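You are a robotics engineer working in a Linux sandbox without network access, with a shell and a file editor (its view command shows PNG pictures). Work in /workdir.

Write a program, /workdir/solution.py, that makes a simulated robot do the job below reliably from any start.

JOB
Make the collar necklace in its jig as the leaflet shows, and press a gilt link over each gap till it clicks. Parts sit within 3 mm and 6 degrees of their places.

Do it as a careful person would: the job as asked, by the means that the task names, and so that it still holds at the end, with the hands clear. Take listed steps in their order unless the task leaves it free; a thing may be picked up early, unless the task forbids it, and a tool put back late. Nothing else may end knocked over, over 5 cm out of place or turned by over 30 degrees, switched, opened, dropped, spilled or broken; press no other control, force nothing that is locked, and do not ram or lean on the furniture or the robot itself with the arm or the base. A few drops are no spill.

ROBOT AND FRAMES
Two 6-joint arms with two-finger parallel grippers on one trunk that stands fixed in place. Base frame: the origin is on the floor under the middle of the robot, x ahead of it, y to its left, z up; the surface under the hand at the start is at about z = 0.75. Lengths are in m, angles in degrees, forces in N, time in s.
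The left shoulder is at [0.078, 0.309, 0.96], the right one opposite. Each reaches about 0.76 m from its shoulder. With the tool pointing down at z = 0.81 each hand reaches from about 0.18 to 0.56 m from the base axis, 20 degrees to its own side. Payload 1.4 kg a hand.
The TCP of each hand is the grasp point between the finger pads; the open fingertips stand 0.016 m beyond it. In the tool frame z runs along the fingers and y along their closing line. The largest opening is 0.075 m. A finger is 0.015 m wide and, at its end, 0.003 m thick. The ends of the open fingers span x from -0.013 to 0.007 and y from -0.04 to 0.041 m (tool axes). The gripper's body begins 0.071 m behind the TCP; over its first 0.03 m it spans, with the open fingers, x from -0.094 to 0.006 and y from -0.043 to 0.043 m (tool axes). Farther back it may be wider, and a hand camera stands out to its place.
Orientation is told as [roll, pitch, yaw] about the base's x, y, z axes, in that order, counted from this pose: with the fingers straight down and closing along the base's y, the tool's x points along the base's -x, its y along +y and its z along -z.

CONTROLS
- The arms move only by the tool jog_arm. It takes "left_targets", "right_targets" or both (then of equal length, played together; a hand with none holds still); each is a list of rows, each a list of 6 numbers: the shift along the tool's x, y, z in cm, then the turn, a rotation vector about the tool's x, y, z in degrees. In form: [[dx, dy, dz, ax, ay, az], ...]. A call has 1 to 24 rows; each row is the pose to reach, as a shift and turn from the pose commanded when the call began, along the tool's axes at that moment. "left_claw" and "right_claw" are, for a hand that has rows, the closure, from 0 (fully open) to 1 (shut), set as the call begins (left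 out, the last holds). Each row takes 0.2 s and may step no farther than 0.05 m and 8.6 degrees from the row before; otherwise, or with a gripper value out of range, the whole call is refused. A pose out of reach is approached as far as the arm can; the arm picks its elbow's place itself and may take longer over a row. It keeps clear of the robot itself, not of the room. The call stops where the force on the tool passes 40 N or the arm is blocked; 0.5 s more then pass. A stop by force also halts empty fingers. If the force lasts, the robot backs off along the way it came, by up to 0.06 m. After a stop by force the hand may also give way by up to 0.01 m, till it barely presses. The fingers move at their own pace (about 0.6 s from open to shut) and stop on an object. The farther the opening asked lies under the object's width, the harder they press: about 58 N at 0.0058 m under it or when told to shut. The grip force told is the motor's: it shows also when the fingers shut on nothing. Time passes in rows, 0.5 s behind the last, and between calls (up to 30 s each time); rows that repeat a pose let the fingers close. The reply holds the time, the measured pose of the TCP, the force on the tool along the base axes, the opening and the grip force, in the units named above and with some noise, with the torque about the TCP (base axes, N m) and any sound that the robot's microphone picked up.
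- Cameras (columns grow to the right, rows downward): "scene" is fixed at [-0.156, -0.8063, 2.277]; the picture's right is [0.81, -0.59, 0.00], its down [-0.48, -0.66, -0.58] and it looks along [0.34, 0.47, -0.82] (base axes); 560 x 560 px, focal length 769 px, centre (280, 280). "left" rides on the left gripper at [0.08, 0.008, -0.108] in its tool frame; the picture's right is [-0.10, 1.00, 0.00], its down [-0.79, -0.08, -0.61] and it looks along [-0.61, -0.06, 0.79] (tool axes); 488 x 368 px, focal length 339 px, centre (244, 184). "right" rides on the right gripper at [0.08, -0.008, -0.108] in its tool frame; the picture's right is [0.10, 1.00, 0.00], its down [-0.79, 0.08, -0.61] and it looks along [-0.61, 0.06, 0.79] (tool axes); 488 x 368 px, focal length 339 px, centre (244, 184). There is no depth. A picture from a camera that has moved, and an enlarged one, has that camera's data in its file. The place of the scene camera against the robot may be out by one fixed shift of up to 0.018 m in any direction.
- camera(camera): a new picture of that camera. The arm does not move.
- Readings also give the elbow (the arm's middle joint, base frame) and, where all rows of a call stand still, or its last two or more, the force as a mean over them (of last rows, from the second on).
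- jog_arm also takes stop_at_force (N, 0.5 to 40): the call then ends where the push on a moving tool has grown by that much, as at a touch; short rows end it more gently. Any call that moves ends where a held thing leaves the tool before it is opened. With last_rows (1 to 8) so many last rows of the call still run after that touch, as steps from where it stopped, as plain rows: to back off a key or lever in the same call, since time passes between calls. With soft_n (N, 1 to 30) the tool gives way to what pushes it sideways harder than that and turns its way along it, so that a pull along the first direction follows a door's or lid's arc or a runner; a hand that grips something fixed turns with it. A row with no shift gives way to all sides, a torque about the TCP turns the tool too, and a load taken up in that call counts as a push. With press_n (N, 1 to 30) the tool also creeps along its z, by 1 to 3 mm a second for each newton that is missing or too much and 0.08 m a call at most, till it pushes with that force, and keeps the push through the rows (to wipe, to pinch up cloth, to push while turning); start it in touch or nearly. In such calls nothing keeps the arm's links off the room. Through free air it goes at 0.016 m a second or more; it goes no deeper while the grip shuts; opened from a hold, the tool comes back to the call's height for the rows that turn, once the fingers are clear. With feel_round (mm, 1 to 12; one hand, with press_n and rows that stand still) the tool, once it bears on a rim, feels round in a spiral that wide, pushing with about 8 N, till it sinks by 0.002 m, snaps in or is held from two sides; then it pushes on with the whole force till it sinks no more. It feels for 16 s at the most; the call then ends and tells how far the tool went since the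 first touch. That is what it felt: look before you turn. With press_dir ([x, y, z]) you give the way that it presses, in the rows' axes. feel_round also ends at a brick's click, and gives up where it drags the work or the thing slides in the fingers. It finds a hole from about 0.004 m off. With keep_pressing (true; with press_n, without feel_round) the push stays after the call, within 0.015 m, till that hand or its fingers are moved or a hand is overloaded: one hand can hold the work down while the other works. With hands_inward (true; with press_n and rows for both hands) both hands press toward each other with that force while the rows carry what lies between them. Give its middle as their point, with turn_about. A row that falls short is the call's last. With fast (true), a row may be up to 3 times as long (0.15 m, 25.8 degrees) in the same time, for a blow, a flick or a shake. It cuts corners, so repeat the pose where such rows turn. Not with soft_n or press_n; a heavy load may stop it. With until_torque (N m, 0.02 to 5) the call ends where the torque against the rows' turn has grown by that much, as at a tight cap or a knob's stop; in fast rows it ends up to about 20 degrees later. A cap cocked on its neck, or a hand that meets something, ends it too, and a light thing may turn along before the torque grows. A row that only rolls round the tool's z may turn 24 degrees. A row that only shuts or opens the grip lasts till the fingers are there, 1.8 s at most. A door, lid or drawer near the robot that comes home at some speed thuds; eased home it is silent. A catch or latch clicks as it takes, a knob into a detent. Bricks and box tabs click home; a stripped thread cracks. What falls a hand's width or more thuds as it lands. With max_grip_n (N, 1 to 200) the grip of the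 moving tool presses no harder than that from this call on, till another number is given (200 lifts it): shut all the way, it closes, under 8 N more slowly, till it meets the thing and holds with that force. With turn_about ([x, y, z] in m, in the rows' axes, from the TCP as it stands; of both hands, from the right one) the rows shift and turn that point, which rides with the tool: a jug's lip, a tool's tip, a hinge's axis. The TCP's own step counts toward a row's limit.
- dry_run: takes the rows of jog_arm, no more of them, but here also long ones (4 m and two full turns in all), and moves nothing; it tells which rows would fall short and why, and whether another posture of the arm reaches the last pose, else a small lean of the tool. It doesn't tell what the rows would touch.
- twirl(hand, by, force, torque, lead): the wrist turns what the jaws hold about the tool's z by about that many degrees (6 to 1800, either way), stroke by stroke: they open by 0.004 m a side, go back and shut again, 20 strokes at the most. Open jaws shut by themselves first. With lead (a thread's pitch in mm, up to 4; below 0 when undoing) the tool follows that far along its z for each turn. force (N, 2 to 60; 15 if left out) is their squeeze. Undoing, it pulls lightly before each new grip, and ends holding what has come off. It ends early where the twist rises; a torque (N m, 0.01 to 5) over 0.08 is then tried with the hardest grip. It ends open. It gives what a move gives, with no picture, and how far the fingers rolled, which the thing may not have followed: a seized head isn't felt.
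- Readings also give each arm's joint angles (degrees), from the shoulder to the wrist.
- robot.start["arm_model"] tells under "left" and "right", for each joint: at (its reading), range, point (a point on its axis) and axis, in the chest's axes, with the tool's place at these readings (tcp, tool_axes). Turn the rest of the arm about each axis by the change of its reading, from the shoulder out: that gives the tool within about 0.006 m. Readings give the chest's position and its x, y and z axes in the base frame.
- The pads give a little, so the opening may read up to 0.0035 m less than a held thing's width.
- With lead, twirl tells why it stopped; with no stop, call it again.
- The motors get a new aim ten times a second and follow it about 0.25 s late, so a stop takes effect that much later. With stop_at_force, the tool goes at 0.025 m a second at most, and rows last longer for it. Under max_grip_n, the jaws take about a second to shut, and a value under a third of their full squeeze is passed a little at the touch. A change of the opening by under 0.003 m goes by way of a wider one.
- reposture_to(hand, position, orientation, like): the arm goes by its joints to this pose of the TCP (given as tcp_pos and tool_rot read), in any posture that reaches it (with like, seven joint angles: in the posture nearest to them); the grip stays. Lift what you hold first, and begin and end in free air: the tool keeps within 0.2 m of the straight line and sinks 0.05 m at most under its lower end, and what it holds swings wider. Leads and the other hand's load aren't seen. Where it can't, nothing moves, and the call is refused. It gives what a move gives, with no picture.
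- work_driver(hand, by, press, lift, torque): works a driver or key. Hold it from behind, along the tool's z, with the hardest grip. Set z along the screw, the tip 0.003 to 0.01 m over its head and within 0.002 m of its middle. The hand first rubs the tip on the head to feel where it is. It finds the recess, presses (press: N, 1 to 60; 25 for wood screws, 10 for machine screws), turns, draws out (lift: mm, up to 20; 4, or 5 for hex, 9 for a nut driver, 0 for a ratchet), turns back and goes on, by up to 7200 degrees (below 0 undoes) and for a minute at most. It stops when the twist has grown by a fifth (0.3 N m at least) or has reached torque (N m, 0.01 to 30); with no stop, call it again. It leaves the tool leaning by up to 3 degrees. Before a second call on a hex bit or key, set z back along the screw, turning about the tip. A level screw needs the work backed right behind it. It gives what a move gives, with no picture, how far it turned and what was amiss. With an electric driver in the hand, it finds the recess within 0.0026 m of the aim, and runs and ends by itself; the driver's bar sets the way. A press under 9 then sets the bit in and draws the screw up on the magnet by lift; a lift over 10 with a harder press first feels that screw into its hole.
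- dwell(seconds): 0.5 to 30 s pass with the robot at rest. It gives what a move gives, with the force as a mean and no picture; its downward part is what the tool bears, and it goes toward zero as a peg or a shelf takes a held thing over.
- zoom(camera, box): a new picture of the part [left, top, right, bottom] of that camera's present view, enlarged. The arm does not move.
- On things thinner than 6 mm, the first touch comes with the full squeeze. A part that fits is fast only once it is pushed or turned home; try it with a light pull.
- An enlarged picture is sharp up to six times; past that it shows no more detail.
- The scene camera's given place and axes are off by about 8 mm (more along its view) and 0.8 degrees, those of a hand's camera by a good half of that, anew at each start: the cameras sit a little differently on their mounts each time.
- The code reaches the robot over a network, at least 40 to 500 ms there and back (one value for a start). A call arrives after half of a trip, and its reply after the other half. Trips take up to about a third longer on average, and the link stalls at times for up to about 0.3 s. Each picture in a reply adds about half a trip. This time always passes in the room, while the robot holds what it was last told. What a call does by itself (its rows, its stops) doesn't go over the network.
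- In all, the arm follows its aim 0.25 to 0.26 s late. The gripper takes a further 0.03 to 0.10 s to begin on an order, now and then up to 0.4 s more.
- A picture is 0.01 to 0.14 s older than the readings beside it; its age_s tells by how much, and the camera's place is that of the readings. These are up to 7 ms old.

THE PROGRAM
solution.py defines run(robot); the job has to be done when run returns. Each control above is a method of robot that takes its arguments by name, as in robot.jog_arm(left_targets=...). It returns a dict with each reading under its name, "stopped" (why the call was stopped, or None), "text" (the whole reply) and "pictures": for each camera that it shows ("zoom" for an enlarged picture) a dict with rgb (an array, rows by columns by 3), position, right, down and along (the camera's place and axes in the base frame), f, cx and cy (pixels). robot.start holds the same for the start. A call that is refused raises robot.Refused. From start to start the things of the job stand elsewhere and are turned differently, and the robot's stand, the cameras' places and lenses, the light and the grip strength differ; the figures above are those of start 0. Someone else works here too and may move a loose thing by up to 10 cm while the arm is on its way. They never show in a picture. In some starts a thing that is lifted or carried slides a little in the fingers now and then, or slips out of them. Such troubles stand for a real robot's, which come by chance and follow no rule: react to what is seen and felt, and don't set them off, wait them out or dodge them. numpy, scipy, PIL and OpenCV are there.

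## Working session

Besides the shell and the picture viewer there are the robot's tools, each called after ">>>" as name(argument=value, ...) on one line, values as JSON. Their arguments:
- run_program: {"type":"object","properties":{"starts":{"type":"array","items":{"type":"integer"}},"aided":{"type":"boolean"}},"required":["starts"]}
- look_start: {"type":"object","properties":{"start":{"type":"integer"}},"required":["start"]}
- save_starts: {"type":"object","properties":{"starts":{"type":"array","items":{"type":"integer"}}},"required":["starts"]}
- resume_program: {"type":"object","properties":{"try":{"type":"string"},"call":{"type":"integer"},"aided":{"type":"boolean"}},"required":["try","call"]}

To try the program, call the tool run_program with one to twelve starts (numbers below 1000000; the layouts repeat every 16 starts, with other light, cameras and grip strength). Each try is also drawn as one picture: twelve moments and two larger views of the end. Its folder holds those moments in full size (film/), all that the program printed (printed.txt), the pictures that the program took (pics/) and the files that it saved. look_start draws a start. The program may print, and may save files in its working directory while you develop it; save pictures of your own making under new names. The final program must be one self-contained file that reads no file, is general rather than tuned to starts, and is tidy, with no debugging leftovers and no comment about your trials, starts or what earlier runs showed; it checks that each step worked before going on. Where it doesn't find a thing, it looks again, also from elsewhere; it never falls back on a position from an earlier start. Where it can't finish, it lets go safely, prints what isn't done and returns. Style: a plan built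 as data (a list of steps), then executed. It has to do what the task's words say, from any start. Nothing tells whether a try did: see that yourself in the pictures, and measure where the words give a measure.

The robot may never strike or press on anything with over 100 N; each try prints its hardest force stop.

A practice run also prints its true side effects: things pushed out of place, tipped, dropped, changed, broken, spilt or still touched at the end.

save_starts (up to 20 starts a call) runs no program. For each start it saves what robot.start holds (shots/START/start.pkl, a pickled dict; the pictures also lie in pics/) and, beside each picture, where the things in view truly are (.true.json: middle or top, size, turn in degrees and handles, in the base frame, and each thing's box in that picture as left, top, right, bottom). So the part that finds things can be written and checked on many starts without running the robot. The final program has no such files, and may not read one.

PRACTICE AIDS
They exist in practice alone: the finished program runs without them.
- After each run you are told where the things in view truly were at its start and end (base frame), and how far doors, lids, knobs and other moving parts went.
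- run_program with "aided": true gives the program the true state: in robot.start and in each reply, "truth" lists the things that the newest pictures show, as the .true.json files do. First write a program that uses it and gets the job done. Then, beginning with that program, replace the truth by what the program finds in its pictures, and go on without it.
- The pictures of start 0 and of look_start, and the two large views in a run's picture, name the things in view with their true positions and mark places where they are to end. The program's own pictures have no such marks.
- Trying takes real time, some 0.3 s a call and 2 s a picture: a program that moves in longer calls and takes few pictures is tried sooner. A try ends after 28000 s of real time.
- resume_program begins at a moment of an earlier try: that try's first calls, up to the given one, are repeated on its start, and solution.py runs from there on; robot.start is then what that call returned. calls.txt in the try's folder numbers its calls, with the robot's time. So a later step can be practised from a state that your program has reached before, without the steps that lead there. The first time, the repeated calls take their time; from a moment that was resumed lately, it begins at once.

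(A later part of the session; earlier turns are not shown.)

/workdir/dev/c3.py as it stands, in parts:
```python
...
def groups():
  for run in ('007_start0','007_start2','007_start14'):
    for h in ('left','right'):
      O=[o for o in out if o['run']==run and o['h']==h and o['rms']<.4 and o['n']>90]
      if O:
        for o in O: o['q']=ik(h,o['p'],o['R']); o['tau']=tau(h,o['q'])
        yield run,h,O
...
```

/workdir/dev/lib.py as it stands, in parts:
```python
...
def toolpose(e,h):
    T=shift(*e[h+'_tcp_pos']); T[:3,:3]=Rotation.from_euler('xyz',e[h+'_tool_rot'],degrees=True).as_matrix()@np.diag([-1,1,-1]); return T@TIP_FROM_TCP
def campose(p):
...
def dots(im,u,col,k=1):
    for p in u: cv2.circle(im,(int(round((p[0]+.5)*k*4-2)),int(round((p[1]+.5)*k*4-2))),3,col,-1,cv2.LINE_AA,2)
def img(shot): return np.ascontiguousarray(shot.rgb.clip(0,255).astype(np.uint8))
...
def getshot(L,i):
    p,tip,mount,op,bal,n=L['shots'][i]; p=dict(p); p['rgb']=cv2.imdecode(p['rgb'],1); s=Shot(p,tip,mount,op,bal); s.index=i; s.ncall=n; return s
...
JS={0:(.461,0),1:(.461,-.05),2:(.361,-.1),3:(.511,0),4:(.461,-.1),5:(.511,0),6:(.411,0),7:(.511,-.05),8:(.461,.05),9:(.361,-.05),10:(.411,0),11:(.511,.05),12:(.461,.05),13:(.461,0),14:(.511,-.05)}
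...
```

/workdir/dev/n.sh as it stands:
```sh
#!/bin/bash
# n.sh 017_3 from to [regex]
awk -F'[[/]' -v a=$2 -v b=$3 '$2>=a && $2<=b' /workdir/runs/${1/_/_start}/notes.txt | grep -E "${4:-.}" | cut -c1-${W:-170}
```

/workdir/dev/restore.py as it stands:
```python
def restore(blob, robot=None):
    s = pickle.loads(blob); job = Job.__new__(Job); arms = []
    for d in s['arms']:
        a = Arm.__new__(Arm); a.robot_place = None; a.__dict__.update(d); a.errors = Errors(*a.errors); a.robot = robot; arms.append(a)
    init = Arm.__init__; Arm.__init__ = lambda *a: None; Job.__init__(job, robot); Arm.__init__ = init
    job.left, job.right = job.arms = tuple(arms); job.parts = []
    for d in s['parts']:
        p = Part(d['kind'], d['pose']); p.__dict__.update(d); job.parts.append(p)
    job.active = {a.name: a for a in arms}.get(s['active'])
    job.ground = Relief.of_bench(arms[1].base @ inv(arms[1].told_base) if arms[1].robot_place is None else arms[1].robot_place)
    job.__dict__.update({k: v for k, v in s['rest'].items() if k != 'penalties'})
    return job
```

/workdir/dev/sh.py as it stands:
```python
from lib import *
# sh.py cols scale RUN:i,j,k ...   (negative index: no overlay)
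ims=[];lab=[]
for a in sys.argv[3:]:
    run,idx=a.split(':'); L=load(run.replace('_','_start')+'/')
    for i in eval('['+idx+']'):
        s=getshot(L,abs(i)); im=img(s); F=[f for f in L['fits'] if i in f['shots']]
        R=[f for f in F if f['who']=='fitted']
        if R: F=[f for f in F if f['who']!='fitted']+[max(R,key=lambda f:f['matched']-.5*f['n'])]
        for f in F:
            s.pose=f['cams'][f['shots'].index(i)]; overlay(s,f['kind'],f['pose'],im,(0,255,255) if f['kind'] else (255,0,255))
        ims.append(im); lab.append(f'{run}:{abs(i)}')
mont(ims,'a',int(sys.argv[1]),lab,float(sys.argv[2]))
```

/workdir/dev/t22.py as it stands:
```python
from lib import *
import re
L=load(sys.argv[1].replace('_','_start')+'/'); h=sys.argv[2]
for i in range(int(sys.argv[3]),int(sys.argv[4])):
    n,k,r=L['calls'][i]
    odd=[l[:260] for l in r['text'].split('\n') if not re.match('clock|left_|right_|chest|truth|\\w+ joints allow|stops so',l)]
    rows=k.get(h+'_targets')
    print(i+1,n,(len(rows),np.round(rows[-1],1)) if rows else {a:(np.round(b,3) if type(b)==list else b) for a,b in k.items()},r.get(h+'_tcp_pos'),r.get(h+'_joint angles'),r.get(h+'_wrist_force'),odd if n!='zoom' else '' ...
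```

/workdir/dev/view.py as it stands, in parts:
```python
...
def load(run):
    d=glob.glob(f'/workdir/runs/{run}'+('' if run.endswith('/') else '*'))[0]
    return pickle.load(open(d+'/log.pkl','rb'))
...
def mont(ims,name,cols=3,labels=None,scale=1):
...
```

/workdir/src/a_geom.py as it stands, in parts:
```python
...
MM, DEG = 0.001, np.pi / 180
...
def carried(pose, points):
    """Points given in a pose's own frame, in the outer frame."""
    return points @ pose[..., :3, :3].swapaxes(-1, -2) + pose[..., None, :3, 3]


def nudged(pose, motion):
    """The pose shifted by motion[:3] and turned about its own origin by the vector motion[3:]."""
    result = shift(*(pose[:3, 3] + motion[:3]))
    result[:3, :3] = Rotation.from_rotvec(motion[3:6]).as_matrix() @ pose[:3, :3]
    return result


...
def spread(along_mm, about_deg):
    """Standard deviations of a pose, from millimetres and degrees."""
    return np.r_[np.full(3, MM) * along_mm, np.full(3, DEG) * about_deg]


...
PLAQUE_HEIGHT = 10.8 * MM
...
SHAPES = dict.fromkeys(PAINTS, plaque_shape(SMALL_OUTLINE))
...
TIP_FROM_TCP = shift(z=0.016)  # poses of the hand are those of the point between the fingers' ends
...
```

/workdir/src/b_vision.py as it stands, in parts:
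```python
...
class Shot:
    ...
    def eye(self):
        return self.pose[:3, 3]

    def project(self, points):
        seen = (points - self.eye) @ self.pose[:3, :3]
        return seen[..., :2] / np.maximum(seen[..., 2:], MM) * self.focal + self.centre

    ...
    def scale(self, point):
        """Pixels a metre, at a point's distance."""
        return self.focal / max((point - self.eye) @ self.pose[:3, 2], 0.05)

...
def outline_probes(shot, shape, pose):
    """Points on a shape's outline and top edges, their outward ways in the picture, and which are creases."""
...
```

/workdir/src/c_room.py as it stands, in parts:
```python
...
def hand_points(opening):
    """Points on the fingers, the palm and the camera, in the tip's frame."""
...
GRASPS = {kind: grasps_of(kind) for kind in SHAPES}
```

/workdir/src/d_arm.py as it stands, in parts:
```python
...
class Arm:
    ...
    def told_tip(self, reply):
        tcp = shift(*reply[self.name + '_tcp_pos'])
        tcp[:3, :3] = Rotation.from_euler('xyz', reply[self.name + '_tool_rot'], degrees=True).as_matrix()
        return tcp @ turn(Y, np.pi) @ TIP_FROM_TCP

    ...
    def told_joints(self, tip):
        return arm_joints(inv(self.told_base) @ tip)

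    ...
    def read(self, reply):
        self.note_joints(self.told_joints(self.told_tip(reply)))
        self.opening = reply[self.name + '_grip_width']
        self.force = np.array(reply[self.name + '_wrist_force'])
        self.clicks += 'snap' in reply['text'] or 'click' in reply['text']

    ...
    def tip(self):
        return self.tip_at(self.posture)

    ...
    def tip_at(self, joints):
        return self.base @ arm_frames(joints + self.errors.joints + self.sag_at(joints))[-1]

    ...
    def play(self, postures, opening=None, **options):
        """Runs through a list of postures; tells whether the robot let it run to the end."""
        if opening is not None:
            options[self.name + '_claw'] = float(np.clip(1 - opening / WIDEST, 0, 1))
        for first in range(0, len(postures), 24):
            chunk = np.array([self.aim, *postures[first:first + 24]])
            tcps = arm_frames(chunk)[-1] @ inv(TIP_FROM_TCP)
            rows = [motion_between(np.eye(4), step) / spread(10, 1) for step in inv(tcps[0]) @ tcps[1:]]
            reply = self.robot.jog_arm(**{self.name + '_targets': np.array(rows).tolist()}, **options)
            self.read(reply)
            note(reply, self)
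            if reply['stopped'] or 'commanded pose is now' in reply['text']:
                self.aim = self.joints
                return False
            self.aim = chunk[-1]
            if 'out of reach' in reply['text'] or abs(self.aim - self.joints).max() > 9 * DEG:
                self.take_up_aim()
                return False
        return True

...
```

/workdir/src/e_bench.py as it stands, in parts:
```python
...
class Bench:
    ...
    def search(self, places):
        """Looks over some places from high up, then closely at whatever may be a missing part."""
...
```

View /workdir/pics/a.png

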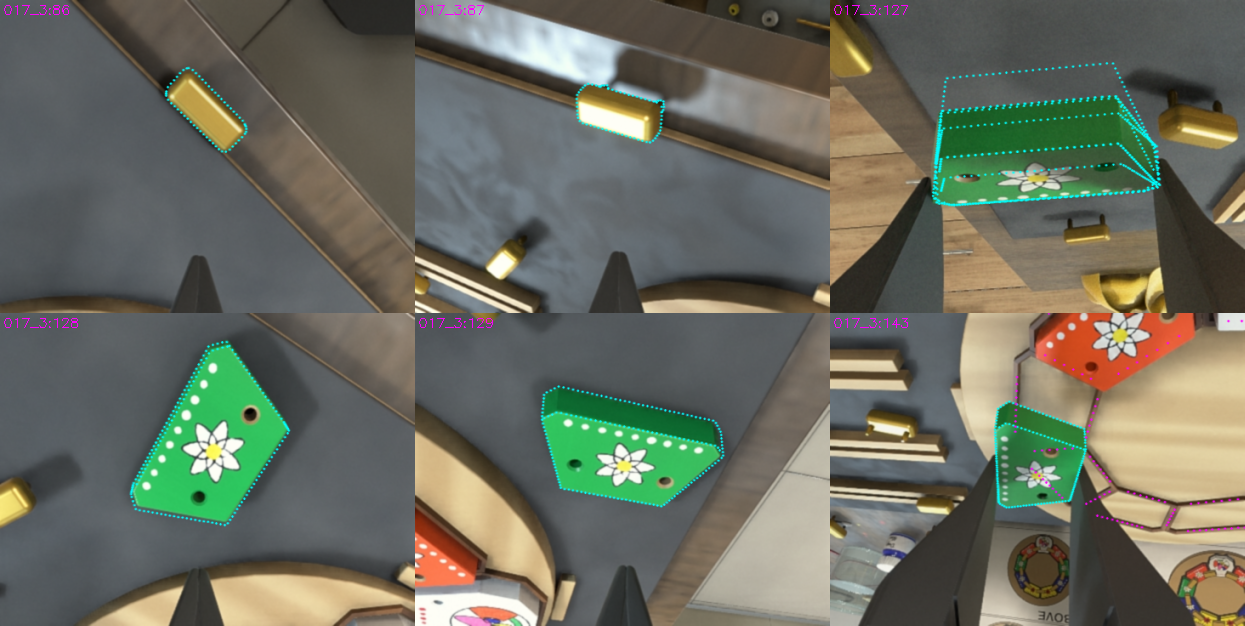

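```bash
cd /workdir/dev && cat > t35.py <<'E'
from lib import *
run,name,a,b=sys.argv[1:5]; P=np.array(eval(sys.argv[5]))*MM
L=load(run.replace('_','_start')+'/'); job=restore(L['states'][2][2]); arm=getattr(job,name)
for i in range(int(a),int(b)):
    n,k,r=L['calls'][i-1]
    if name+'_targets' not in k: continue
    prev=[c[2] for c in L['calls'][:i-1] if name+'_tcp_pos' in c[2]][-1]
    T0=arm.told_tip(prev)@inv(TIP_FROM_TCP); T=np.array([arm.tip_at(arm.told_joints(t)) for t in [T0@nudged(np.eye(4),np.array(row)*spread(10,1))@TIP_FROM_TCP for row in k[name+'_targets']]+[arm.told_tip(r)]])
    H=carried(T,hand_points(r[name+'_grip_width'])); d=norm(H-P,axis=2); j=d.min(1).argmin()
    print(i,len(T),j,(T[-1,:3,3]/MM).round(),round(r[name+'_grip_width']/MM),'min d',(d.min()/MM).round(),'P in tip',(carried(inv(T[j]),P[None])[0]/MM).round(),r['clock'])
E
python3 t35.py 017_3 left 369 379 "(-184,-106,763)"; python3 t35.py 017_0 right 596 620 "(111,-235,771)"; grep -n "" ../runs/017_start3/printed.txt | tail -5
```

```text
370 19 16 [-133. -127.  799.] 58 min d 34.0 P in tip [ 35. -47.  10.] 735.9
372 7 5 [-136. -126.  773.] 58 min d 22.0 P in tip [ 21. -49.  -7.] 738.7
373 3 2 [-137. -125.  772.] 58 min d 21.0 P in tip [ 20. -48.  -4.] 740.0
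374 3 2 [-136. -127.  773.] 58 min d 22.0 P in tip [ 22. -48.  -5.] 741.1
375 6 4 [-137. -126.  764.] 58 min d 15.0 P in tip [ 13. -47. -12.] 743.0
376 3 2 [-136. -126.  765.] 58 min d 17.0 P in tip [ 16. -48. -10.] 744.2
377 4 3 [-136. -126.  765.] 72 min d 12.0 P in tip [ 16. -48. -10.] 745.8
378 7 0 [-136. -124.  793.] 72 min d 19.0 P in tip [ 22. -49.  -4.] 747.8
597 15 10 [ 172. -254.  799.] 43 min d 54.0 P in tip [ 60. -19.   6.] 1061.6
599 6 4 [ 171. -256.  778.] 43 min d 46.0 P in tip [ 50.  -9. -37.] 1063.4
600 4 3 [ 171. -256.  765.] 43 min d 40.0 P in tip [ 44.  -9. -46.] 1064.8
601 4 0 [ 172. -256.  764.] 28 min d 39.0 P in tip [ 44.  -9. -46.] 1066.8
602 5 0 [ 170. -257.  793.] 28 min d 49.0 P in tip [ 55. -12. -38.] 1068.3
604 11 1 [ 63. -53. 821.] 28 min d 46.0 P in tip [ 51. -29.   3.] 1071.1
605 3 0 [ 62. -51. 819.] 28 min d 184.0 P in tip [ -92. -110.  133.] 1072.1
607 11 6 [ 171. -254.  800.] 28 min d 52.0 P in tip [ 55. -31.   8.] 1075.1
609 7 5 [ 171. -255.  774.] 28 min d 42.0 P in tip [ 48.  -7. -39.] 1077.2
610 3 1 [ 171. -255.  775.] 28 min d 44.0 P in tip [ 49. -10. -38.] 1078.2
611 3 2 [ 169. -256.  771.] 28 min d 42.0 P in tip [ 47.  -8. -39.] 1079.2
612 3 2 [ 169. -257.  771.] 28 min d 41.0 P in tip [ 47.  -7. -40.] 1080.2
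613 3 0 [ 170. -256.  773.] 28 min d 40.0 P in tip [ 45.  -7. -40.] 1081.2
614 6 4 [ 170. -256.  766.] 28 min d 34.0 P in tip [ 39.  -8. -47.] 1082.8
615 3 2 [ 170. -256.  766.] 28 min d 38.0 P in tip [ 43.  -8. -44.] 1083.9
616 4 3 [ 169. -256.  766.] 42 min d 40.0 P in tip [ 43.  -8. -44.] 1085.3
617 7 0 [ 168. -256.  796.] 42 min d 45.0 P in tip [ 49.  -9. -38.] 1087.1
618 12 2 [ 152. -261.  832.] 0 min d 55.0 P in tip [ 60. -17. -10.] 1089.9
```

```bash
cd /workdir/dev && cat > t36.py <<'E'
import sys,re,glob,numpy as np
np.set_printoptions(precision=1,suppress=True)
for d in sorted(sum((glob.glob(f'/workdir/runs/{a}*/notes.txt') for a in sys.argv[1:]),[])):
    L=open(d).read().split('\n'); act=None; print(d.split('/')[3])
    for i,l in enumerate(L):
        w=l.split()
        if len(w)<3: continue
        vec=lambda:np.array(re.findall(r'\[(.*?)\]',l)[1].split(),float)
        if w[1]=='STEP': act=w[2]; b=np.radians(float(w[4])) if act=='lay' else 0; R=np.array([[-np.cos(b),-np.sin(b),0],[-np.sin(b),np.cos(b),0],[0,0,1]])
        if act!='lay': continue
        if w[1]=='MOVE': row=[w[3],*re.search(r'(left|right) g\d+ w(\d+)\S+ p\S+>(\S+)',l).groups()]; row[1]=row[1][0]
        if w[1] in('down','push'): row.append(w[1][0]+'(%.1f %.1f %.1f)'%tuple(R@vec()[:3]))
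        if w[1]=='SEAT':
            ok='STEP' in L[i+1]; print(' ',*row,'' if ok else f'FAIL {vec()} {w[0]}')
E
python3 t36.py 017
```

```text
017_start0
  180 r 57 -10 d(0.2 0.4 -0.6) p(1.5 -0.3 0.2) p(3.3 -0.9 -0.1) 
  140 l 34 -0 d(0.1 0.2 -0.9) p(1.1 -2.0 -0.8) p(2.3 -0.4 -0.2) 
  -140 r 34 -0 d(0.5 -0.5 -0.9) p(1.6 -0.4 -0.7) p(2.1 -0.5 -0.8) 
  100 l 34 -10 d(0.9 -0.6 0.2) p(1.4 -1.2 -0.4) p(3.2 -1.2 -0.2) 
  -100 l 34 -20 d(0.4 0.0 -1.3) p(-0.4 -0.6 -1.6) p(1.8 -2.3 -2.0) FAIL [ 2.8  5.9  1.7  2.4 -1.4 -2.8] [314/105]
  -100 r 34 -10 d(0.1 -0.3 0.1) p(0.6 0.6 -1.5) p(1.6 0.1 -1.5) 
  60 l 34 -20 d(-0.4 0.7 -1.4) p(2.2 -1.0 -0.8) p(5.1 -1.8 -0.3) 
  -60 l 34 20 d(1.6 -0.1 -0.5) p(0.6 -0.2 -0.1) p(4.1 0.2 -1.4) 
  20 l 34 -20 d(-0.4 0.9 -0.8) p(1.6 -1.1 -0.9) p(3.3 -2.4 -0.9) 
  -20 r 34 -20 d(-0.7 1.1 2.7) p(1.3 0.4 -1.7) p(2.5 0.4 -1.6) 
017_start1
  180 r 57 -0 d(-0.3 -0.2 -0.8) p(2.6 -1.3 0.4) p(3.6 -1.3 -0.5) 
  140 l 34 -0 d(0.6 -0.2 -0.6) p(1.5 -0.2 -0.2) p(1.8 -0.6 -0.2) 
  -140 l 34 -20 d(0.1 -0.3 -1.3) p(1.8 0.6 -0.8) p(3.5 -0.8 -1.5) 
  100 l 34 -10 d(-0.4 1.0 -1.2) p(8.3 -4.5 0.6) FAIL [-0.1  3.7  2.9  6.   1.  -0.6] [325/119]
  100 l 34 -20 d(-0.2 0.2 -0.9) p(0.9 -1.0 -0.7) p(3.3 -0.6 -0.5) 
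  -100 r 34 -0 d(0.0 -1.7 -1.7) p(1.9 1.0 -1.2) p(4.1 0.3 -2.0) 
  60 l 34 -20 d(0.2 -0.2 0.4) p(1.9 -0.2 0.2) p(4.4 -0.9 -0.1) 
  -60 r 34 -10 d(0.2 0.3 -0.8) p(1.7 1.5 -0.5) p(3.6 2.0 -0.5) 
  20 r 34 -0 d(-0.3 -0.2 -1.1) p(1.3 -0.3 -0.1) p(3.0 0.0 -0.7) 
  -20 r 34 -20 d(0.7 0.2 -0.8) p(1.0 1.5 -0.9) p(1.5 1.7 -0.6) 
017_start3
  180 r 57 -10 d(-0.1 -0.2 -1.1) p(2.1 -0.5 -0.3) p(3.4 -0.4 -0.3) 
  140 l 34 -10 d(0.4 0.3 -1.1) p(13.5 -1.0 1.7) FAIL [-3.8 -0.8  2.5  0.3  0.   0.4] [265/103]
  140 l 34 -0 d(0.0 -0.6 -1.5) p(1.6 -0.3 -0.6) p(2.5 0.4 -1.1) 
  -140 r 34 -0 d(-1.2 -0.1 -1.6) p(1.6 -0.4 -1.5) p(2.2 -0.3 -1.7) 
  100 l 34 -10 d(-1.2 0.6 -1.6) p(1.6 -0.5 0.0) p(2.7 -0.1 -0.6) 
  -100 r 34 -20 d(0.3 -0.5 -0.4) p(1.6 0.9 0.6) p(22.1 2.7 1.6) FAIL [ 0.2 -4.1  0.8 -2.5  0.6  2. ] [438/146]
  -100 r 34 -30 d(-0.2 0.3 -1.4) p(2.2 1.1 0.4) p(25.5 3.2 4.8) FAIL [ 0.1 -5.  -1.6  1.9  1.2  2. ] [488/164]
  -100 r 34 -20 d(0.1 0.1 -1.5) p(-1.3 -0.2 -1.6) p(-0.1 -0.7 -1.5) FAIL [ 1.4  4.8  1.2  6.6 -0.2 -1. ] [536/182]
  -100 l 34 -30 d(1.0 -0.6 1.1) p(1.7 1.8 0.3) p(20.8 4.6 -0.6) FAIL [ 2.1 -2.9  2.8  3.8 -2.8 -3.3] [584/198]
  -100 r 34 -10 d(-1.0 -0.5 -1.7) p(1.0 0.6 -1.6) p(2.1 0.3 -1.3) 
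  60 l 34 -20 d(-0.3 -0.4 -0.6) p(2.6 -0.6 -0.7) p(5.0 -1.4 -0.7) 
  -60 r 34 -30 d(-0.2 -0.7 -1.2) p(-0.9 -0.5 -1.2) p(1.8 -0.3 -1.5) FAIL [ 1.3  3.8  1.1  6.  -0.5 -1.7] [773/258]
  -60 r 34 -20 d(-0.2 -0.8 -0.9) p(1.6 -0.2 -1.0) p(2.6 -0.1 -1.2) 
  20 l 34 -30 d(-1.9 -1.4 0.8) p(1.1 -0.9 -1.1) p(2.1 -1.6 -0.8) 
  -20 r 34 -30 d(0.3 -0.0 -0.5) p(-0.9 0.4 -1.0) p(-0.1 0.9 -1.1) FAIL [ 0.9  2.8  1.7  5.8 -0.2 -0.1] [958/312]
  -20 r 34 -40 d(0.5 -0.9 -0.2) p(1.5 1.2 0.0) p(2.8 0.8 -0.6) 
017_start4
  180 r 57 -0 d(0.7 0.1 -0.7) p(1.9 -0.8 -0.2) p(2.9 -1.0 -0.3) 
  140 r 34 -0 d(0.2 -0.9 -0.8) p(1.7 -0.6 -0.7) p(3.1 -0.1 -0.5) 
  -140 r 34 -0 d(-0.5 -0.4 -0.7) p(1.3 -1.0 0.0) p(1.4 -1.2 -0.7) 
  100 r 34 -10 d(-0.7 -0.6 -1.5) p(0.1 -0.5 -0.4) p(3.3 -0.3 0.2) 
  -100 r 34 -0 d(0.6 0.5 -0.3) p(2.0 0.7 -1.2) p(4.5 0.7 -0.7) 
  60 r 34 -0 d(-2.3 -1.6 1.2) p(2.1 -1.0 -1.9) p(4.7 -0.8 -2.3) 
  -60 r 34 -10 d(0.2 1.0 -0.1) p(-0.5 1.1 -0.1) p(1.7 1.3 -0.4) FAIL [-0.3  2.1  1.3  6.   0.2 -0.2] [640/215]
  -60 r 34 -20 d(-0.6 1.4 -0.6) p(2.2 1.5 -0.8) p(4.4 1.0 -1.0) 
  20 r 34 -30 d(-2.2 0.0 2.0) p(1.5 -1.9 -0.2) p(3.0 -1.9 -0.5) 
  -20 r 34 -10 d(-1.7 1.2 -0.1) p(1.3 1.2 -0.4) p(2.9 1.3 -0.7) 
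```

```bash
cd /workdir/dev && cat > t37.py <<'E'
from lib import *
import re
for d in sorted(sum((glob.glob(f'/workdir/runs/{a}*/notes.txt') for a in sys.argv[1:]),[])):
    N=open(d).read().split('\n'); act=None; L=load(d.split('/')[3]+'/'); out=[]
    H={}
    for f in L['fits']:
        if f['who']=='check_hold': H.setdefault(f['shots'][0],f)
    for i,l in enumerate(N):
        w=l.split()
        if len(w)<3: continue
        if w[1]=='STEP': act=w[2]
        if act!='lay': continue
        if w[1]=='MOVE': m=re.search(r'(left|right) g(\d+) w(\d+)\S+ p\S+>(\S+)',l); kind=w[2]
        if w[1]=='hold': f=H[int(w[0].split('/')[1][:-1])-1]; ez=re.search(r'err \[(.*?)\]',l)[1].split()[2]
        if w[1]=='SEAT':
            pts=hand_points(.034); low=lambda T:(carried(T,pts)[:,Z].min()+PLAQUE_HEIGHT/2)/MM
            out.append(f"{m[1][0]}{m[4]}:{low(GRASPS[kind].tip[int(m[2])]):.1f}>{low(inv(f['pose'])):.1f}"+('' if 'STEP' in N[i+1] else 'FAIL'))
    print(*out)
E
python3 t37.py 017
```

```text
r-10:5.0>3.2 l-0:5.4>4.8 r-0:5.4>5.4 l-10:5.0>4.0 l-20:4.7>1.4FAIL r-10:5.0>4.8 l-20:4.7>4.8 l20:4.7>6.3 l-20:4.7>5.8 r-20:4.7>4.7
r-0:5.4>2.6 l-0:5.4>5.7 l-20:4.7>3.7 l-10:5.0>5.7FAIL l-20:4.7>4.5 r-0:5.4>6.4 l-20:4.7>3.4 r-10:5.0>4.8 r-0:5.4>3.2 r-20:4.7>4.3
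r-10:5.0>2.9 l-10:5.0>5.6FAIL l-0:5.4>5.7 r-0:5.4>4.4 l-10:5.0>3.5 r-20:4.7>3.8FAIL r-30:4.4>3.9FAIL r-20:4.7>1.9FAIL l-30:5.5>4.5FAIL r-10:5.0>4.0 l-20:4.7>5.6 r-30:4.4>2.8FAIL r-20:5.8>7.4 l-30:4.4>5.7 r-30:4.4>1.9FAIL r-40:5.3>6.7
r-0:5.4>3.0 r-0:5.4>6.0 r-0:5.4>5.1 r-10:5.0>3.3 r-0:5.4>5.5 r-0:5.4>4.5 r-10:5.0>3.3FAIL r-20:4.7>2.7 r-30:4.4>3.4 r-10:5.0>5.4
```

```bash
cd /workdir/runs; N=/workdir/dev/n.sh; W=150 $N 017_3 1000 1100 "STEP|examine|gone|spots";  W=150 $N 017_4 120 800 "STEP s|examine link|gone|spots link"; cat 017_*/notes.txt | grep -E "at grasp|gripped" | python3 -c "
import sys,re,numpy as np
A=np.array([re.findall(r'\[(.*?)\]',l)[1].split() for l in sys.stdin],float).reshape(-1,2,6)[...,:3]
print(A.mean(0),A.std(0),np.diff(A,axis=1).std(0))"
```

```text
[1017/330] STEP survey None None cpu 113
[1032/337] gone link [ 183.3 -338.4 763.2] [np.float32(0.1056161), np.float32(0.23407888), np.float32(0.1819164), None, None, None, None]
[1032/337] spots link [[15, 168, -331]]
[1037/339] examine link [ 168. -332. 768.] share 0.80/137 at [ 182.6 -339.4 764. ] tilt 0 err [ 1.5 -1.4 2. ] yaw -1.1 truetilt 0
[1037/339] STEP join link 160 cpu 115
[143/65] spots link [[43, -147, -307], [38, -89, -317], [35, 10, -365], [27, -27, -391], [21, 166, -203], [18, 32, -235], [14, 32, -395], [14, -175, 2
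[147/67] examine link [-146. -224. 768.] share 0.10/128 at [-147.8 -221.1 769.4] tilt 0 err [ 2.2 86.9 -0.6] yaw 74.1 truetilt 0
[151/69] examine link [-148. -308. 768.] share 0.85/129 at [-150.6 -307.8 769.9] tilt 0 err [-0.6 0.2 -0.1] yaw 0.0 truetilt 0
[155/71] examine link [ -90. -318. 768.] share 0.91/131 at [ -91.5 -316.9 770.8] tilt 0 err [-0.5 1.1 0.8] yaw 0.6 truetilt 0
[159/73] examine link [ -28. -392. 768.] share 0.89/126 at [ -26.4 -398.4 755.5] tilt 180 err [0.6 0.6 1.5] yaw 0.8 truetilt 180
[163/75] examine link [ 10. -366. 768.] share 0.90/131 at [ 11.4 -365.7 770.8] tilt 0 err [-23.6 36.3 8.8] yaw 85.4 truetilt 180
[167/77] examine link [ 32. -396. 768.] share 0.81/132 at [ 36.3 -400.8 754.6] tilt 180 err [1.3 1.2 0.6] yaw -1.6 truetilt 180
[171/79] examine link [ 32. -236. 768.] share 0.88/128 at [ 35.6 -238.1 772.4] tilt 0 err [-137.4 -28.1 10.4] yaw 44.4 truetilt 0
[175/81] examine link [ 166. -204. 768.] share 0.86/127 at [ 174.4 -209.6 761.8] tilt 0 err [ 1.4 0.4 -0.2] yaw 0.9 truetilt 0
[180/83] examine link [-142. 270. 768.] share 0.44/136 at [-153.2 255. 764.6] tilt 163 err [ 2.6 300.9 2.4] yaw -27.2 truetilt 0
[184/85] examine link [-176. 250. 768.] share 0.44/151 at [-186.5 268.5 758.5] tilt 128 err [-27.7 314.1 -5. ] yaw 49.2 truetilt 0
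[190/87] examine link [ 154. -336. 768.] share 0.89/125 at [ 170.3 -344.7 761.2] tilt 0 err [ 2.3 0.3 -0.8] yaw 0.2 truetilt 0
[207/94] gone link [ 11.4 -365.7 770.8] [None, None, None, None, None, None, np.float32(0.2573132)]
[232/104] spots link [[41, -153, -45], [26, 14, -363], [13, -139, 274]]
[237/106] examine link [-154. -46. 768.] share 0.85/128 at [-156.3 -48.3 770.4] tilt 0 err [-0.3 -1.3 0.4] yaw -0.5 truetilt 0
[241/108] examine link [ 14. -364. 768.] share 0.92/120 at [ 10.5 -366.3 769.5] tilt 0 err [-24.5 35.7 7.5] yaw 84.8 truetilt 180
[256/115] gone link [ 35.6 -238.1 772.4] [np.float32(0.17161489), np.float32(0.23515825), None, None, None, None, None]
[256/115] gone link [ 170.3 -344.7 761.2] [np.float32(0.06487921), np.float32(0.06362421), np.float32(0.08388966), None, None, None, None]
[256/115] gone yellow [-167.4 267.9 765.9] [None, None, None, None, np.float32(0.23614389), None, None]
[273/123] spots link [[19, 34, -233], [13, -177, 250], [12, -145, -223], [9, 154, -335], [9, -139, 270]]
[277/125] examine link [ 34. -234. 768.] share 0.87/119 at [ 36. -237.4 771.4] tilt 0 err [-137. -27.4 9.4] yaw 43.8 truetilt 0
[282/127] examine link [-178. 250. 768.] share 0.41/143 at [-184.3 255. 759.9] tilt 90 err [-27.8 306. -6.1] yaw -8.4 truetilt 0
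[287/129] examine link [-146. -224. 768.] share 0.15/127 at [-139.7 -233.4 770.7] tilt 0 err [10.3 74.6 0.7] yaw -22.7 truetilt 0
[291/131] examine link [ 154. -336. 768.] share 0.80/126 at [ 170.6 -344.5 761.1] tilt 0 err [ 2.6 0.5 -0.9] yaw 0.0 truetilt 0
[738/235] STEP survey None None cpu 97
[753/242] gone link [ 170.6 -344.5 761.1] [None, None, np.float32(0.29052928), np.float32(0.2687579), None, None, None]
[753/242] spots link [[28, 84, -37], [23, 66, -21], [23, 62, 42], [22, 166, -341], [19, 82, 64], [16, 96, -3], [8, 198, -459]]
[758/244] examine link [ 84. -38. 768.] share 0.84/55 at [ 91.1 -16.5 775.6] tilt 0 err [-81.9 193.5 13.6] yaw 56.7 truetilt 0
[[ 0.04141414  0.00606061 -0.00808081]
 [-0.12323232  0.06767677 -0.52323232]] [[0.58947162 0.51223775 0.40792076]
 [0.91451022 0.61345656 1.10442894]] [[0.80595174 0.56812772 1.13292003]]
```

```bash
cd /workdir/dev; cat > t38.py <<'E'
from lib import *
run=sys.argv[1]; P=np.array(eval(sys.argv[2]))*MM+JS[int(run.split('_')[1])%16]; L=load(run.replace('_','_start')+'/'); last=None
for i,(n,k,r) in enumerate(L['calls']):
    t=[(t['centre'],t['yaw'],t['tilt']) for t in r.get('truth') or [] if norm(np.array(t['centre'][:2])-P)<.03]
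    if t and t!=last: print(i+1,r.get('clock'),t); last=t
E
python3 t38.py 017_0 "(111,-235)"; python3 sh.py 4 0.65 017_0:167,168,169,170,172,189,190,197 017_4:242,243 017_3:337,338; grep -c . ../runs/017_start3/notes.txt; grep "examine link" ../runs/017_start3/notes.txt | awk '{for(i=1;i<=NF;i++)if($i=="share"){split($(i+1),a,"/"); if(a[1]>0.58&&a[1]*a[2]>38)print}}' | cut -c1-110 | tail -4
```

```text
1 2.8 [([0.571, -0.235, 0.767], -19.0, 6)]
534 947.8 [([0.571, -0.235, 0.767], -19.0, 7)]
536 950.6 [([0.571, -0.234, 0.767], -19.0, 7)]
564 1002.0 [([0.571, -0.234, 0.767], -19.0, 8)]
588 1042.1 [([0.571, -0.234, 0.767], -18.0, 11)]
589 1043.9 [([0.571, -0.234, 0.767], -18.0, 14)]
590 1044.9 [([0.578, -0.227, 0.764], -27.0, 90)]
394
[932/307] examine link [-122. -318. 768.] share 0.85/130 at [-123.1 -318. 771.8] tilt 0 err [-3.1 -1. 1.8] yaw
[980/323] examine link [ 86. 56. 768.] share 0.70/73 at [ 69.2 49. 776.9] tilt 90 err [-18.2 225.9 8.9] yaw -7
[984/325] examine link [ 168. -328. 768.] share 0.80/136 at [ 183.3 -338.4 763.2] tilt 0 err [ 2.3 -0.4 1.2] y
[1037/339] examine link [ 168. -332. 768.] share 0.80/137 at [ 182.6 -339.4 764. ] tilt 0 err [ 1.5 -1.4 2. ] 
```

View /workdir/pics/a.png

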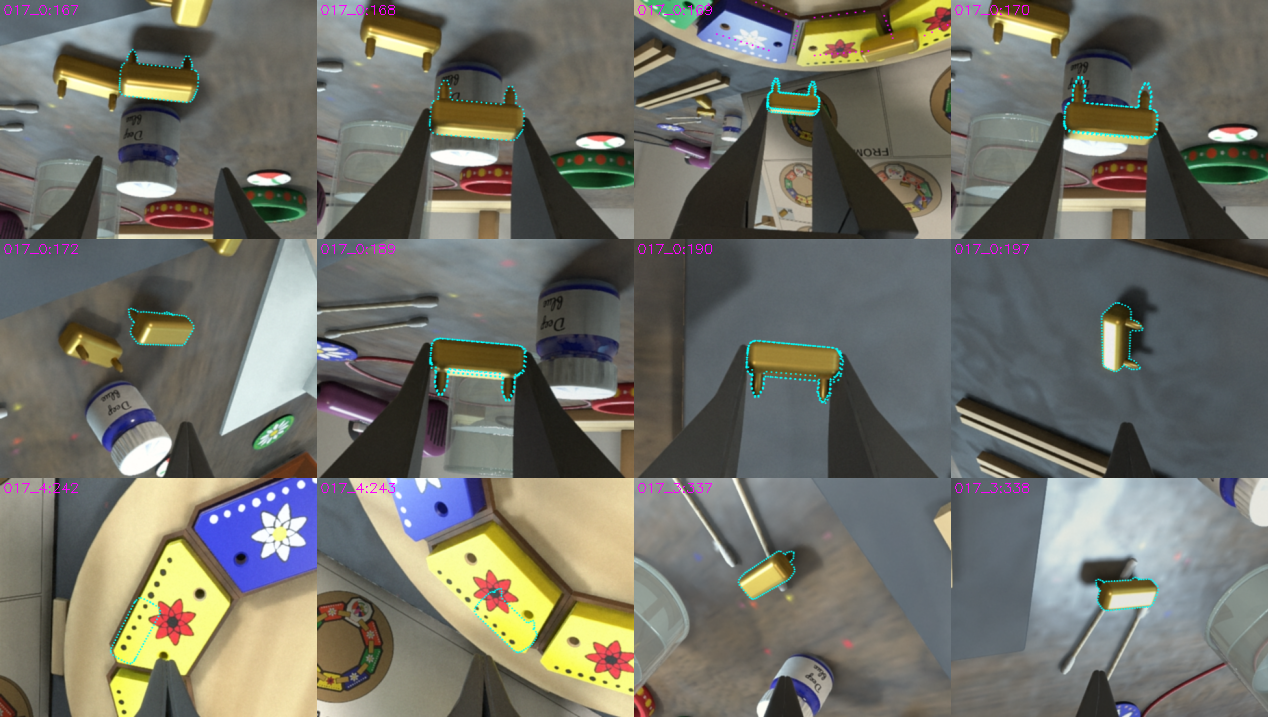

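```bash
cd /workdir/dev; cat cr.py; python3 - <<'E'
import json,glob
for f in glob.glob('/workdir/shots/0/pics/*scene*.true.json'):
    for t in json.load(open(f))['things']:
        if 'link' in t['name']: print(t); break
E
cat > t39.py <<'E'
from lib import *
ims=[];lab=[]
for a in sys.argv[1:]:
    run,ids=a.split(':'); L=load(run.replace('_','_start')+'/')
    for i in eval(ids+','):
        s=getshot(L,i); F=[f for f in L['fits'] if i in f['shots'] and f['kind']=='link']; f=F[0] if F[0]['who']!='fitted' else max(F[:4],key=lambda f:f['matched']-.5*f['n'])
        s.pose=f['cams'][f['shots'].index(i)]; c=s.project(f['pose'][:3,3]); k=11/(s.scale(f['pose'][:3,3])*MM)
        M=np.array([[k,0,210-k*c[0]],[0,k,170-k*c[1]]]); im=cv2.warpAffine(img(s),M,(420,340),flags=cv2.INTER_CUBIC)
        dots(im,s.project(outline_probes(s,SHAPES['link'],f['pose'])[0])*k+M[:,2],(0,255,255)); ims.append(im); lab.append(f'{run}:{i}')
mont(ims,'a',3,lab,1)
E
python3 t39.py 017_0:168,189,197,196,148,210
```

```text
from lib import *
# cr.py cols size_px radius_mm RUN:i,j  -> crops round the last part fit in each shot (negative: no overlay)
ims=[];lab=[]; S=int(sys.argv[2]); rad=float(sys.argv[3])*MM
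for a in sys.argv[4:]:
    run,idx=a.split(':'); L=load(run.replace('_','_start')+'/')
    for i in eval('['+idx+']'):
        s=getshot(L,abs(i)); F=[f for f in L['fits'] if abs(i) in f['shots'] and f['kind']]
        f=max(F,key=lambda f:f['matched']-.5*f['n']); s.pose=f['cams'][f['shots'].index(abs(i))]
        c=s.project(f['pose'][:3,3]); r=rad*s.scale(f['pose'][:3,3]); k=S/2/r
        im=cv2.warpAffine(img(s),np.array([[k,0,S/2-k*c[0]],[0,k,S/2-k*c[1]]]),(S,S),flags=cv2.INTER_CUBIC)
        if i>0: dots(im,(s.project(outline_probes(s,SHAPES[f['kind']],f['pose'])[0])-c)*k+S/2,(0,255,255))
        ims.append(im); lab.append(f'{run}:{abs(i)}')
mont(ims,'a',int(sys.argv[1]),lab,1)
{'name': 'gilt link', 'centre': [0.571, -0.235, 0.767], 'size': [0.031, 0.021, 0.017], 'yaw': -19.0, 'tilt': 6, 'foot_top_z': [0.757, 0.778], 'box': [402, 341, 416, 348]}
```

View /workdir/pics/a.png

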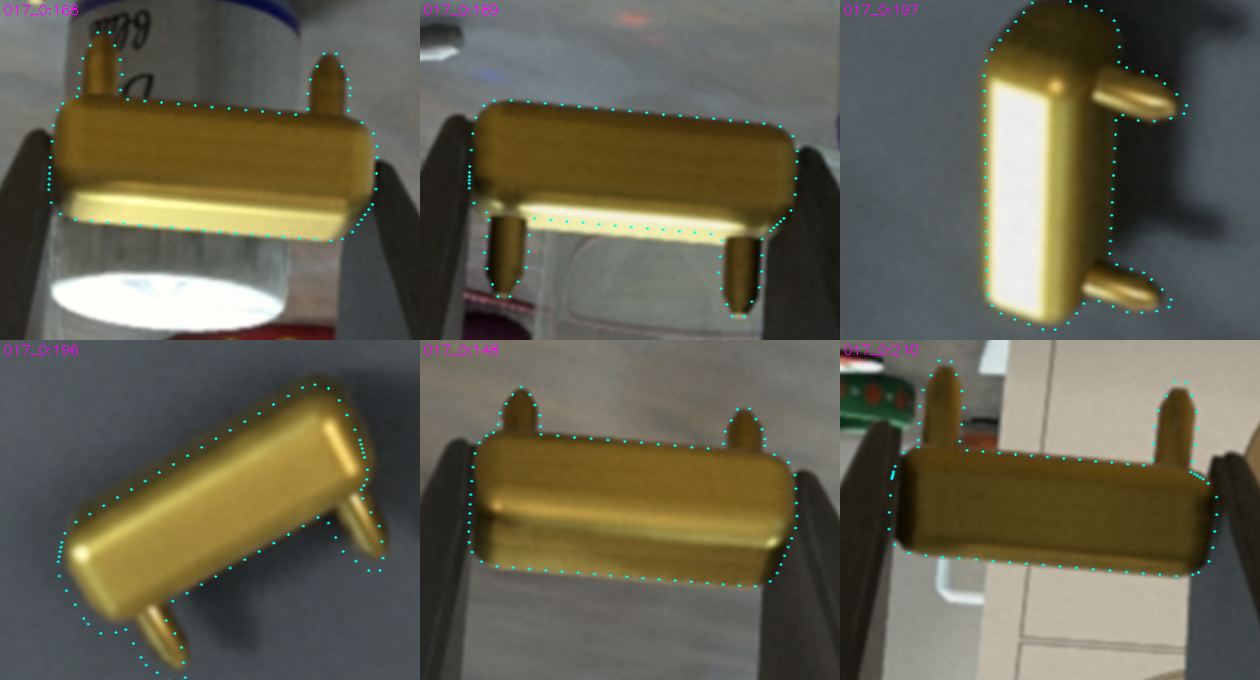

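```bash
cd /workdir/dev; W=140 ./n.sh 017_1 775 830 "MOVE|hover|hold|REPLY|exam"; python3 t22.py 017_1 right 812 819 | cut -c1-200;  W=140 ./n.sh 017_1 978 1030; grep -E "STEP j|down|push|pressed|REPLY|SEAT" ../runs/017_start1/notes.txt | sed -n '/STEP j/,$p' | cut -c1-62 | sed 's/\[[0-9]*\/[0-9]*\] //; s/REPLY None .*heard/H/' | awk '{if($1=="STEP")printf "\n%s",$4; else if($1=="H:") printf " %s",$2; else {gsub(/[][]/,""); printf " %s(%s %s %s)",substr($1,1,2),$2,$3,$4}}'
```

```text
[775/222] MOVE link -80 from [ 64. -380. 762.] up -0.18 cost 14.6 right g411 w29+14 p-28>-40 via [-135. -310. 764.] up 0.00
[777/223] hover [ 0.6 -1.1 -1. -0. -0. 0.5] share 0.95/69 at [ 64.3 -381.5 761.2] tilt 100 err [1.7 0.2 0.9] yaw 1.4 truetilt 99
[785/224] hold [ 0.5 0. -0.2 -0.4 -0.7 0.7] share 0.98/36 at [ 57.5 -389.9 791.5] tilt 100 err [2. 0.8 1.2] yaw -1.9 truetilt 96
[787/225] hold [ 0.2 -0. -0.3 -0.2 -0.7 0.3] share 1.00/35 at [-134.6 -309.5 795.3] tilt 90 err [ 0.4 -0.5 -0.8] yaw -3.2 truetilt 87
[798/227] examine link [-135. -310. 764.] share 0.84/156 at [-136.4 -310.4 764.7] tilt 90 err [0.5 0.6 0.7] yaw -0.8 truetilt 90
[798/227] MOVE link -80 from [-136. -310. 765.] up 0.00 cost 7.5 right g485 w29+14 p35>-55 via [ -30. -185. 776.] up 1.00
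[800/228] hover [-0.3 0.5 -0.4 -0. 0. 0.8] share 0.89/76 at [-136.7 -309.9 764.3] tilt 90 err [0.1 1.1 0.3] yaw -0.0 truetilt 90
[812/229] hold [-0.2 -0. 0.3 0. 1.6 -0. ] share 0.89/62 at [-136.9 -310.2 794.2] tilt 91 err [0.9 0.7 1.3] yaw -0.6 truetilt 90
[814/230] hold [-0.2 0.1 1.9 -0.1 11.7 0.1] share 0.98/55 at [ -27.1 -185.5 806.1] tilt 12 err [ 1.1 -0.5 -1.8] yaw 0.3 truetilt 2
[816/230] REPLY stopped in row 2 (right hand): the force on the tool passed its limit at 43 N (the readings are from after the stop); the co
[817/230] REPLY stopped in row 8 (right hand): the force on the tool passed its limit at 46 N (the readings are from after the stop); the co
[825/232] examine link [ -30. -185. 776.] share 0.35/20 at [ -49.2 -195.6 752.8] tilt 87 err [ 7. -9.8 -11.5] yaw 73.1 truetilt 90
813 jog_arm (24, array([ 11.2,  10.3,   6.9, -17.9, -71.4, -94.1])) [0.4209, -0.234, 0.8147] [15.0, 15.4, 0.0, 154.1, -45.1, 102.6, 8.8] [-0.5, -0.7, 1.7] []
814 zoom {'camera': 'right', 'box': array([115,  66, 357, 248])} None None None 
815 jog_arm (5, array([  2.6,   0.1,   1.2,   0.1, -11.6,  -0.3])) [0.4134, -0.2321, 0.8023] [17.4, 33.6, 0.0, 162.9, -85.4, 105.9, 6.2] [-9.1, -2.7, 29.1] []
816 jog_arm (3, array([-0.1, -0.3,  0.2,  0.5, -0.2,  0.7])) [0.4132, -0.2323, 0.8042] [17.3, 33.4, 0.0, 163.2, -85.9, 105.7, 6.1] [-1.1, 0.6, 0.8] ['stopped in row 2 (right hand): the force on the to
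817 jog_arm (13, array([ 2.2, -0.3,  1.3,  1.1,  1.7,  0.2])) [0.4128, -0.232, 0.8067] [17.3, 33.8, 0.0, 163.7, -87.7, 105.4, 5.8] [-0.8, 0.4, 0.2] ['stopped in row 8 (right hand): the force on the to
818 jog_arm (2, array([-0.,  0.,  0.,  0.,  0., -0.])) [0.4128, -0.2322, 0.8066] [17.2, 33.9, 0.0, 163.7, -87.7, 105.4, 5.9] [-0.4, 0.0, 2.1] []
819 jog_arm (3, array([-0.,  0.,  0.,  0.,  0., -0.])) [0.4126, -0.2324, 0.807] [17.2, 34.0, 0.0, 163.8, -88.2, 105.4, 5.8] [-1.9, -0.9, 2.8] []
[980/266] over [ 0.1 -0.2 -0.8 -0.2 -0. 0.2]
[981/266] down [ 0. -1.1 6.1 -0.2 0.4 -0.1]
[982/266] push [ 0.3 -0.6 -0. 0. 0.3 -0.1] [-0.3 -0.7 2.2]
[984/267] hold [-0.1 -0. 0.1 0. -0.8 0.1] share 0.98/52 at [-38. -66.9 813. ] tilt 1 err [-50. 7.1 26. ] yaw -39.4 truetilt 0
[984/267] jig [-0.3 0.2 -0.2 0. 0.1 -0.6] 570 663
[991/267] over [-0.3 -0.2 -0.9 0. 0.1 -0.1]
[992/267] down [-0.8 -0.6 6. -0.1 0.3 0. ]
[993/267] push [ 0.7 0.4 0.1 -0. 0.2 -0.1] [0.9 0.6 2.3]
[995/268] hold [-0. 0. 0.1 0.1 -0.4 0.1] share 1.00/53 at [-38.6 -67.8 813.3] tilt 0 err [-50.6 6.2 26.3] yaw -39.4 truetilt 0
[995/268] jig [-0.1 0.4 -0.2 0. 0.1 -0.6] 576 662
[1003/268] over [ 0.7 -0.4 0. -0.1 -0.1 -0.1]
[1004/268] down [ 1. 0. 6. 0.1 0.3 -0.1]
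[1005/268] push [ 1.2 -0.5 0.3 -0. 0.2 -0.2] [1.3 0.7 1.1]
[1005/268] SETBACK join link -120 the pegs do not find the holes
[1007/269] hold [ 0.2 0. -0.4 0. 0.3 0. ] share 0.94/52 at [ 31.7 -305.1 803.8] tilt 2 err [ 92.8 -88.1 35.8] yaw 10.9 truetilt 90
[1019/271] examine link [ 33. -306. 772.] share 0.97/121 at [ 32.2 -307. 773. ] tilt 0 err [ 93.2 -90. 5. ] yaw 10.7 truetilt 90
[1019/271] MOVE link -120 from [ 32. -307. 773.] up 1.00 cost 0.5 right g531 w29+14 p-10>-10 final
[1021/272] hover [ 0.4 0.2 -0.6 -0. -0. 0.5] share 0.94/70 at [ 32.6 -306.8 772.4] tilt 0 err [ 93.6 -89.8 4.4] yaw 11.2 truetilt 90
[1028/272] at grasp [ 0.8 -0.7 -0. -0.1 0.1 -0.2]
[1029/272] gripped 28.1 [ 2. 0.5 0.6 0.2 -0.3 -0.1]

160 do(-0.3 -0.3 2.2) snap'] pr(0.7 -0. -2.5) SE(0.5 -0.1 1.)
120 do(0.1 0. 3.1) snap'] pr(0.2 0.5 -2.8) SE(-0.1 -0.2 0.8)
80 do(-0.1 0.8 6.4) pu(-1. -0.4 -3.6) snap'] pr(1.3 1.3 -2.1) SE(0.5 0.4 0.1)
40 do(0.1 -0. 3.5) snap'] pr(1.1 0.4 -4.1) SE(-0.2 0.1 0.8)
0 do(0.1 0.1 4.7) snap'] pu(0.1 0.1 -3.8) pr(0. 2.1 -2.4) pr(-0.7 3.3 -3.6) SE(-0.3 -0.4 0.8)
-40 do(-0.8 -0.6 1.4) snap'] pr(1.1 -0.5 -2.1) SE(-0.3 0.2 1.)
-80 RE(stopped in row) RE(stopped in row) do(1.8 1.1 6.8) pu(1.7 -0.2 0.7) do(0.5 0. 1.6) snap'] pr(-0. 0.4 -3.3) SE(0.3 -0.9 0.3)
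-120 do(0. -1.1 6.1) pu(0.3 -0.6 -0.) do(-0.8 -0.6 6.) pu(0.7 0.4 0.1) do(1. 0. 6.) pu(1.2 -0.5 0.3) do(0.9 -0. 3.2) snap'] pr(0.1 0.3 -5.1) SE(-1. -0.3 0.1)
-160 do(0.6 0.5 3.) snap'] pr(0.4 -0.1 -4.) SE(0. -0.8 0.5)
```

```bash
cd /workdir/dev; W=140 ./n.sh 017_1 960 980 "MOVE|hover|hold|jig|grip"; W=140 ./n.sh 017_1 1030 1060 "hold|jig|SEAT"; python3 cr.py 3 410 38 017_1:265,266,273
```

```text
[969/264] gripped 28.1 [ 0.1 -1. 1.8 -0.2 -0.3 -0.3]
[971/265] hold [ 0.7 0.1 0.2 0. -0.9 0. ] share 0.99/53 at [ 31.9 -306.2 798.7] tilt 0 err [ 92.9 -89.2 30.7] yaw 10.9 truetilt 90
[974/266] hold [-0. -0. 0.1 0.1 -0.9 -0.1] share 0.94/53 at [-38.9 -67.7 813.2] tilt 0 err [-50.9 6.4 26.2] yaw -39.1 truetilt 0
[974/266] jig [-0.2 0.9 -0.2 0. 0.2 -0.6] 565 667
[1031/273] hold [-0.4 0.1 -0.3 -0.3 0.2 0.5] share 0.98/54 at [ 30.1 -306.8 800. ] tilt 1 err [ 91.1 -89.8 32. ] yaw 10.9 truetilt 90
[1034/274] hold [-0.2 -0. 0.5 0.1 -0.3 0.2] share 0.95/54 at [-36. -67.6 813.8] tilt 0 err [-48. 6.4 26.8] yaw -39.6 truetilt 0
[1034/274] jig [ 0. 0.7 0. 0.1 0.1 -0.6] 569 661
[1049/276] jig [ 0.8 -0.4 0.2 0.1 0.2 -0.5] 616 683
[1049/276] jig [-0.1 -0.2 -0.5 -0.1 -0.2 -0.4] 441 509
[1049/276] SEAT [-1. -0.3 0.1 0.2 -1. -0.7] share 0.62/115 at [-37. -66. 785.4] tilt 1 err [-49. 8. -1.6] yaw -39.7 truetilt 0
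[1058/278] hold [-0.1 0. -0.4 0. 0.7 0. ] share 0.94/48 at [ -64.2 -218. 793.9] tilt 89 err [ 0.7 -0.3 -0.1] yaw 0.8 truetilt 90
[1060/279] hold [-0. -0. 0.3 -0.1 -0.8 0.2] share 0.94/50 at [-135.2 -113.5 793.2] tilt 90 err [-0.1 -0.5 -0.7] yaw 0.9 truetilt 91
```

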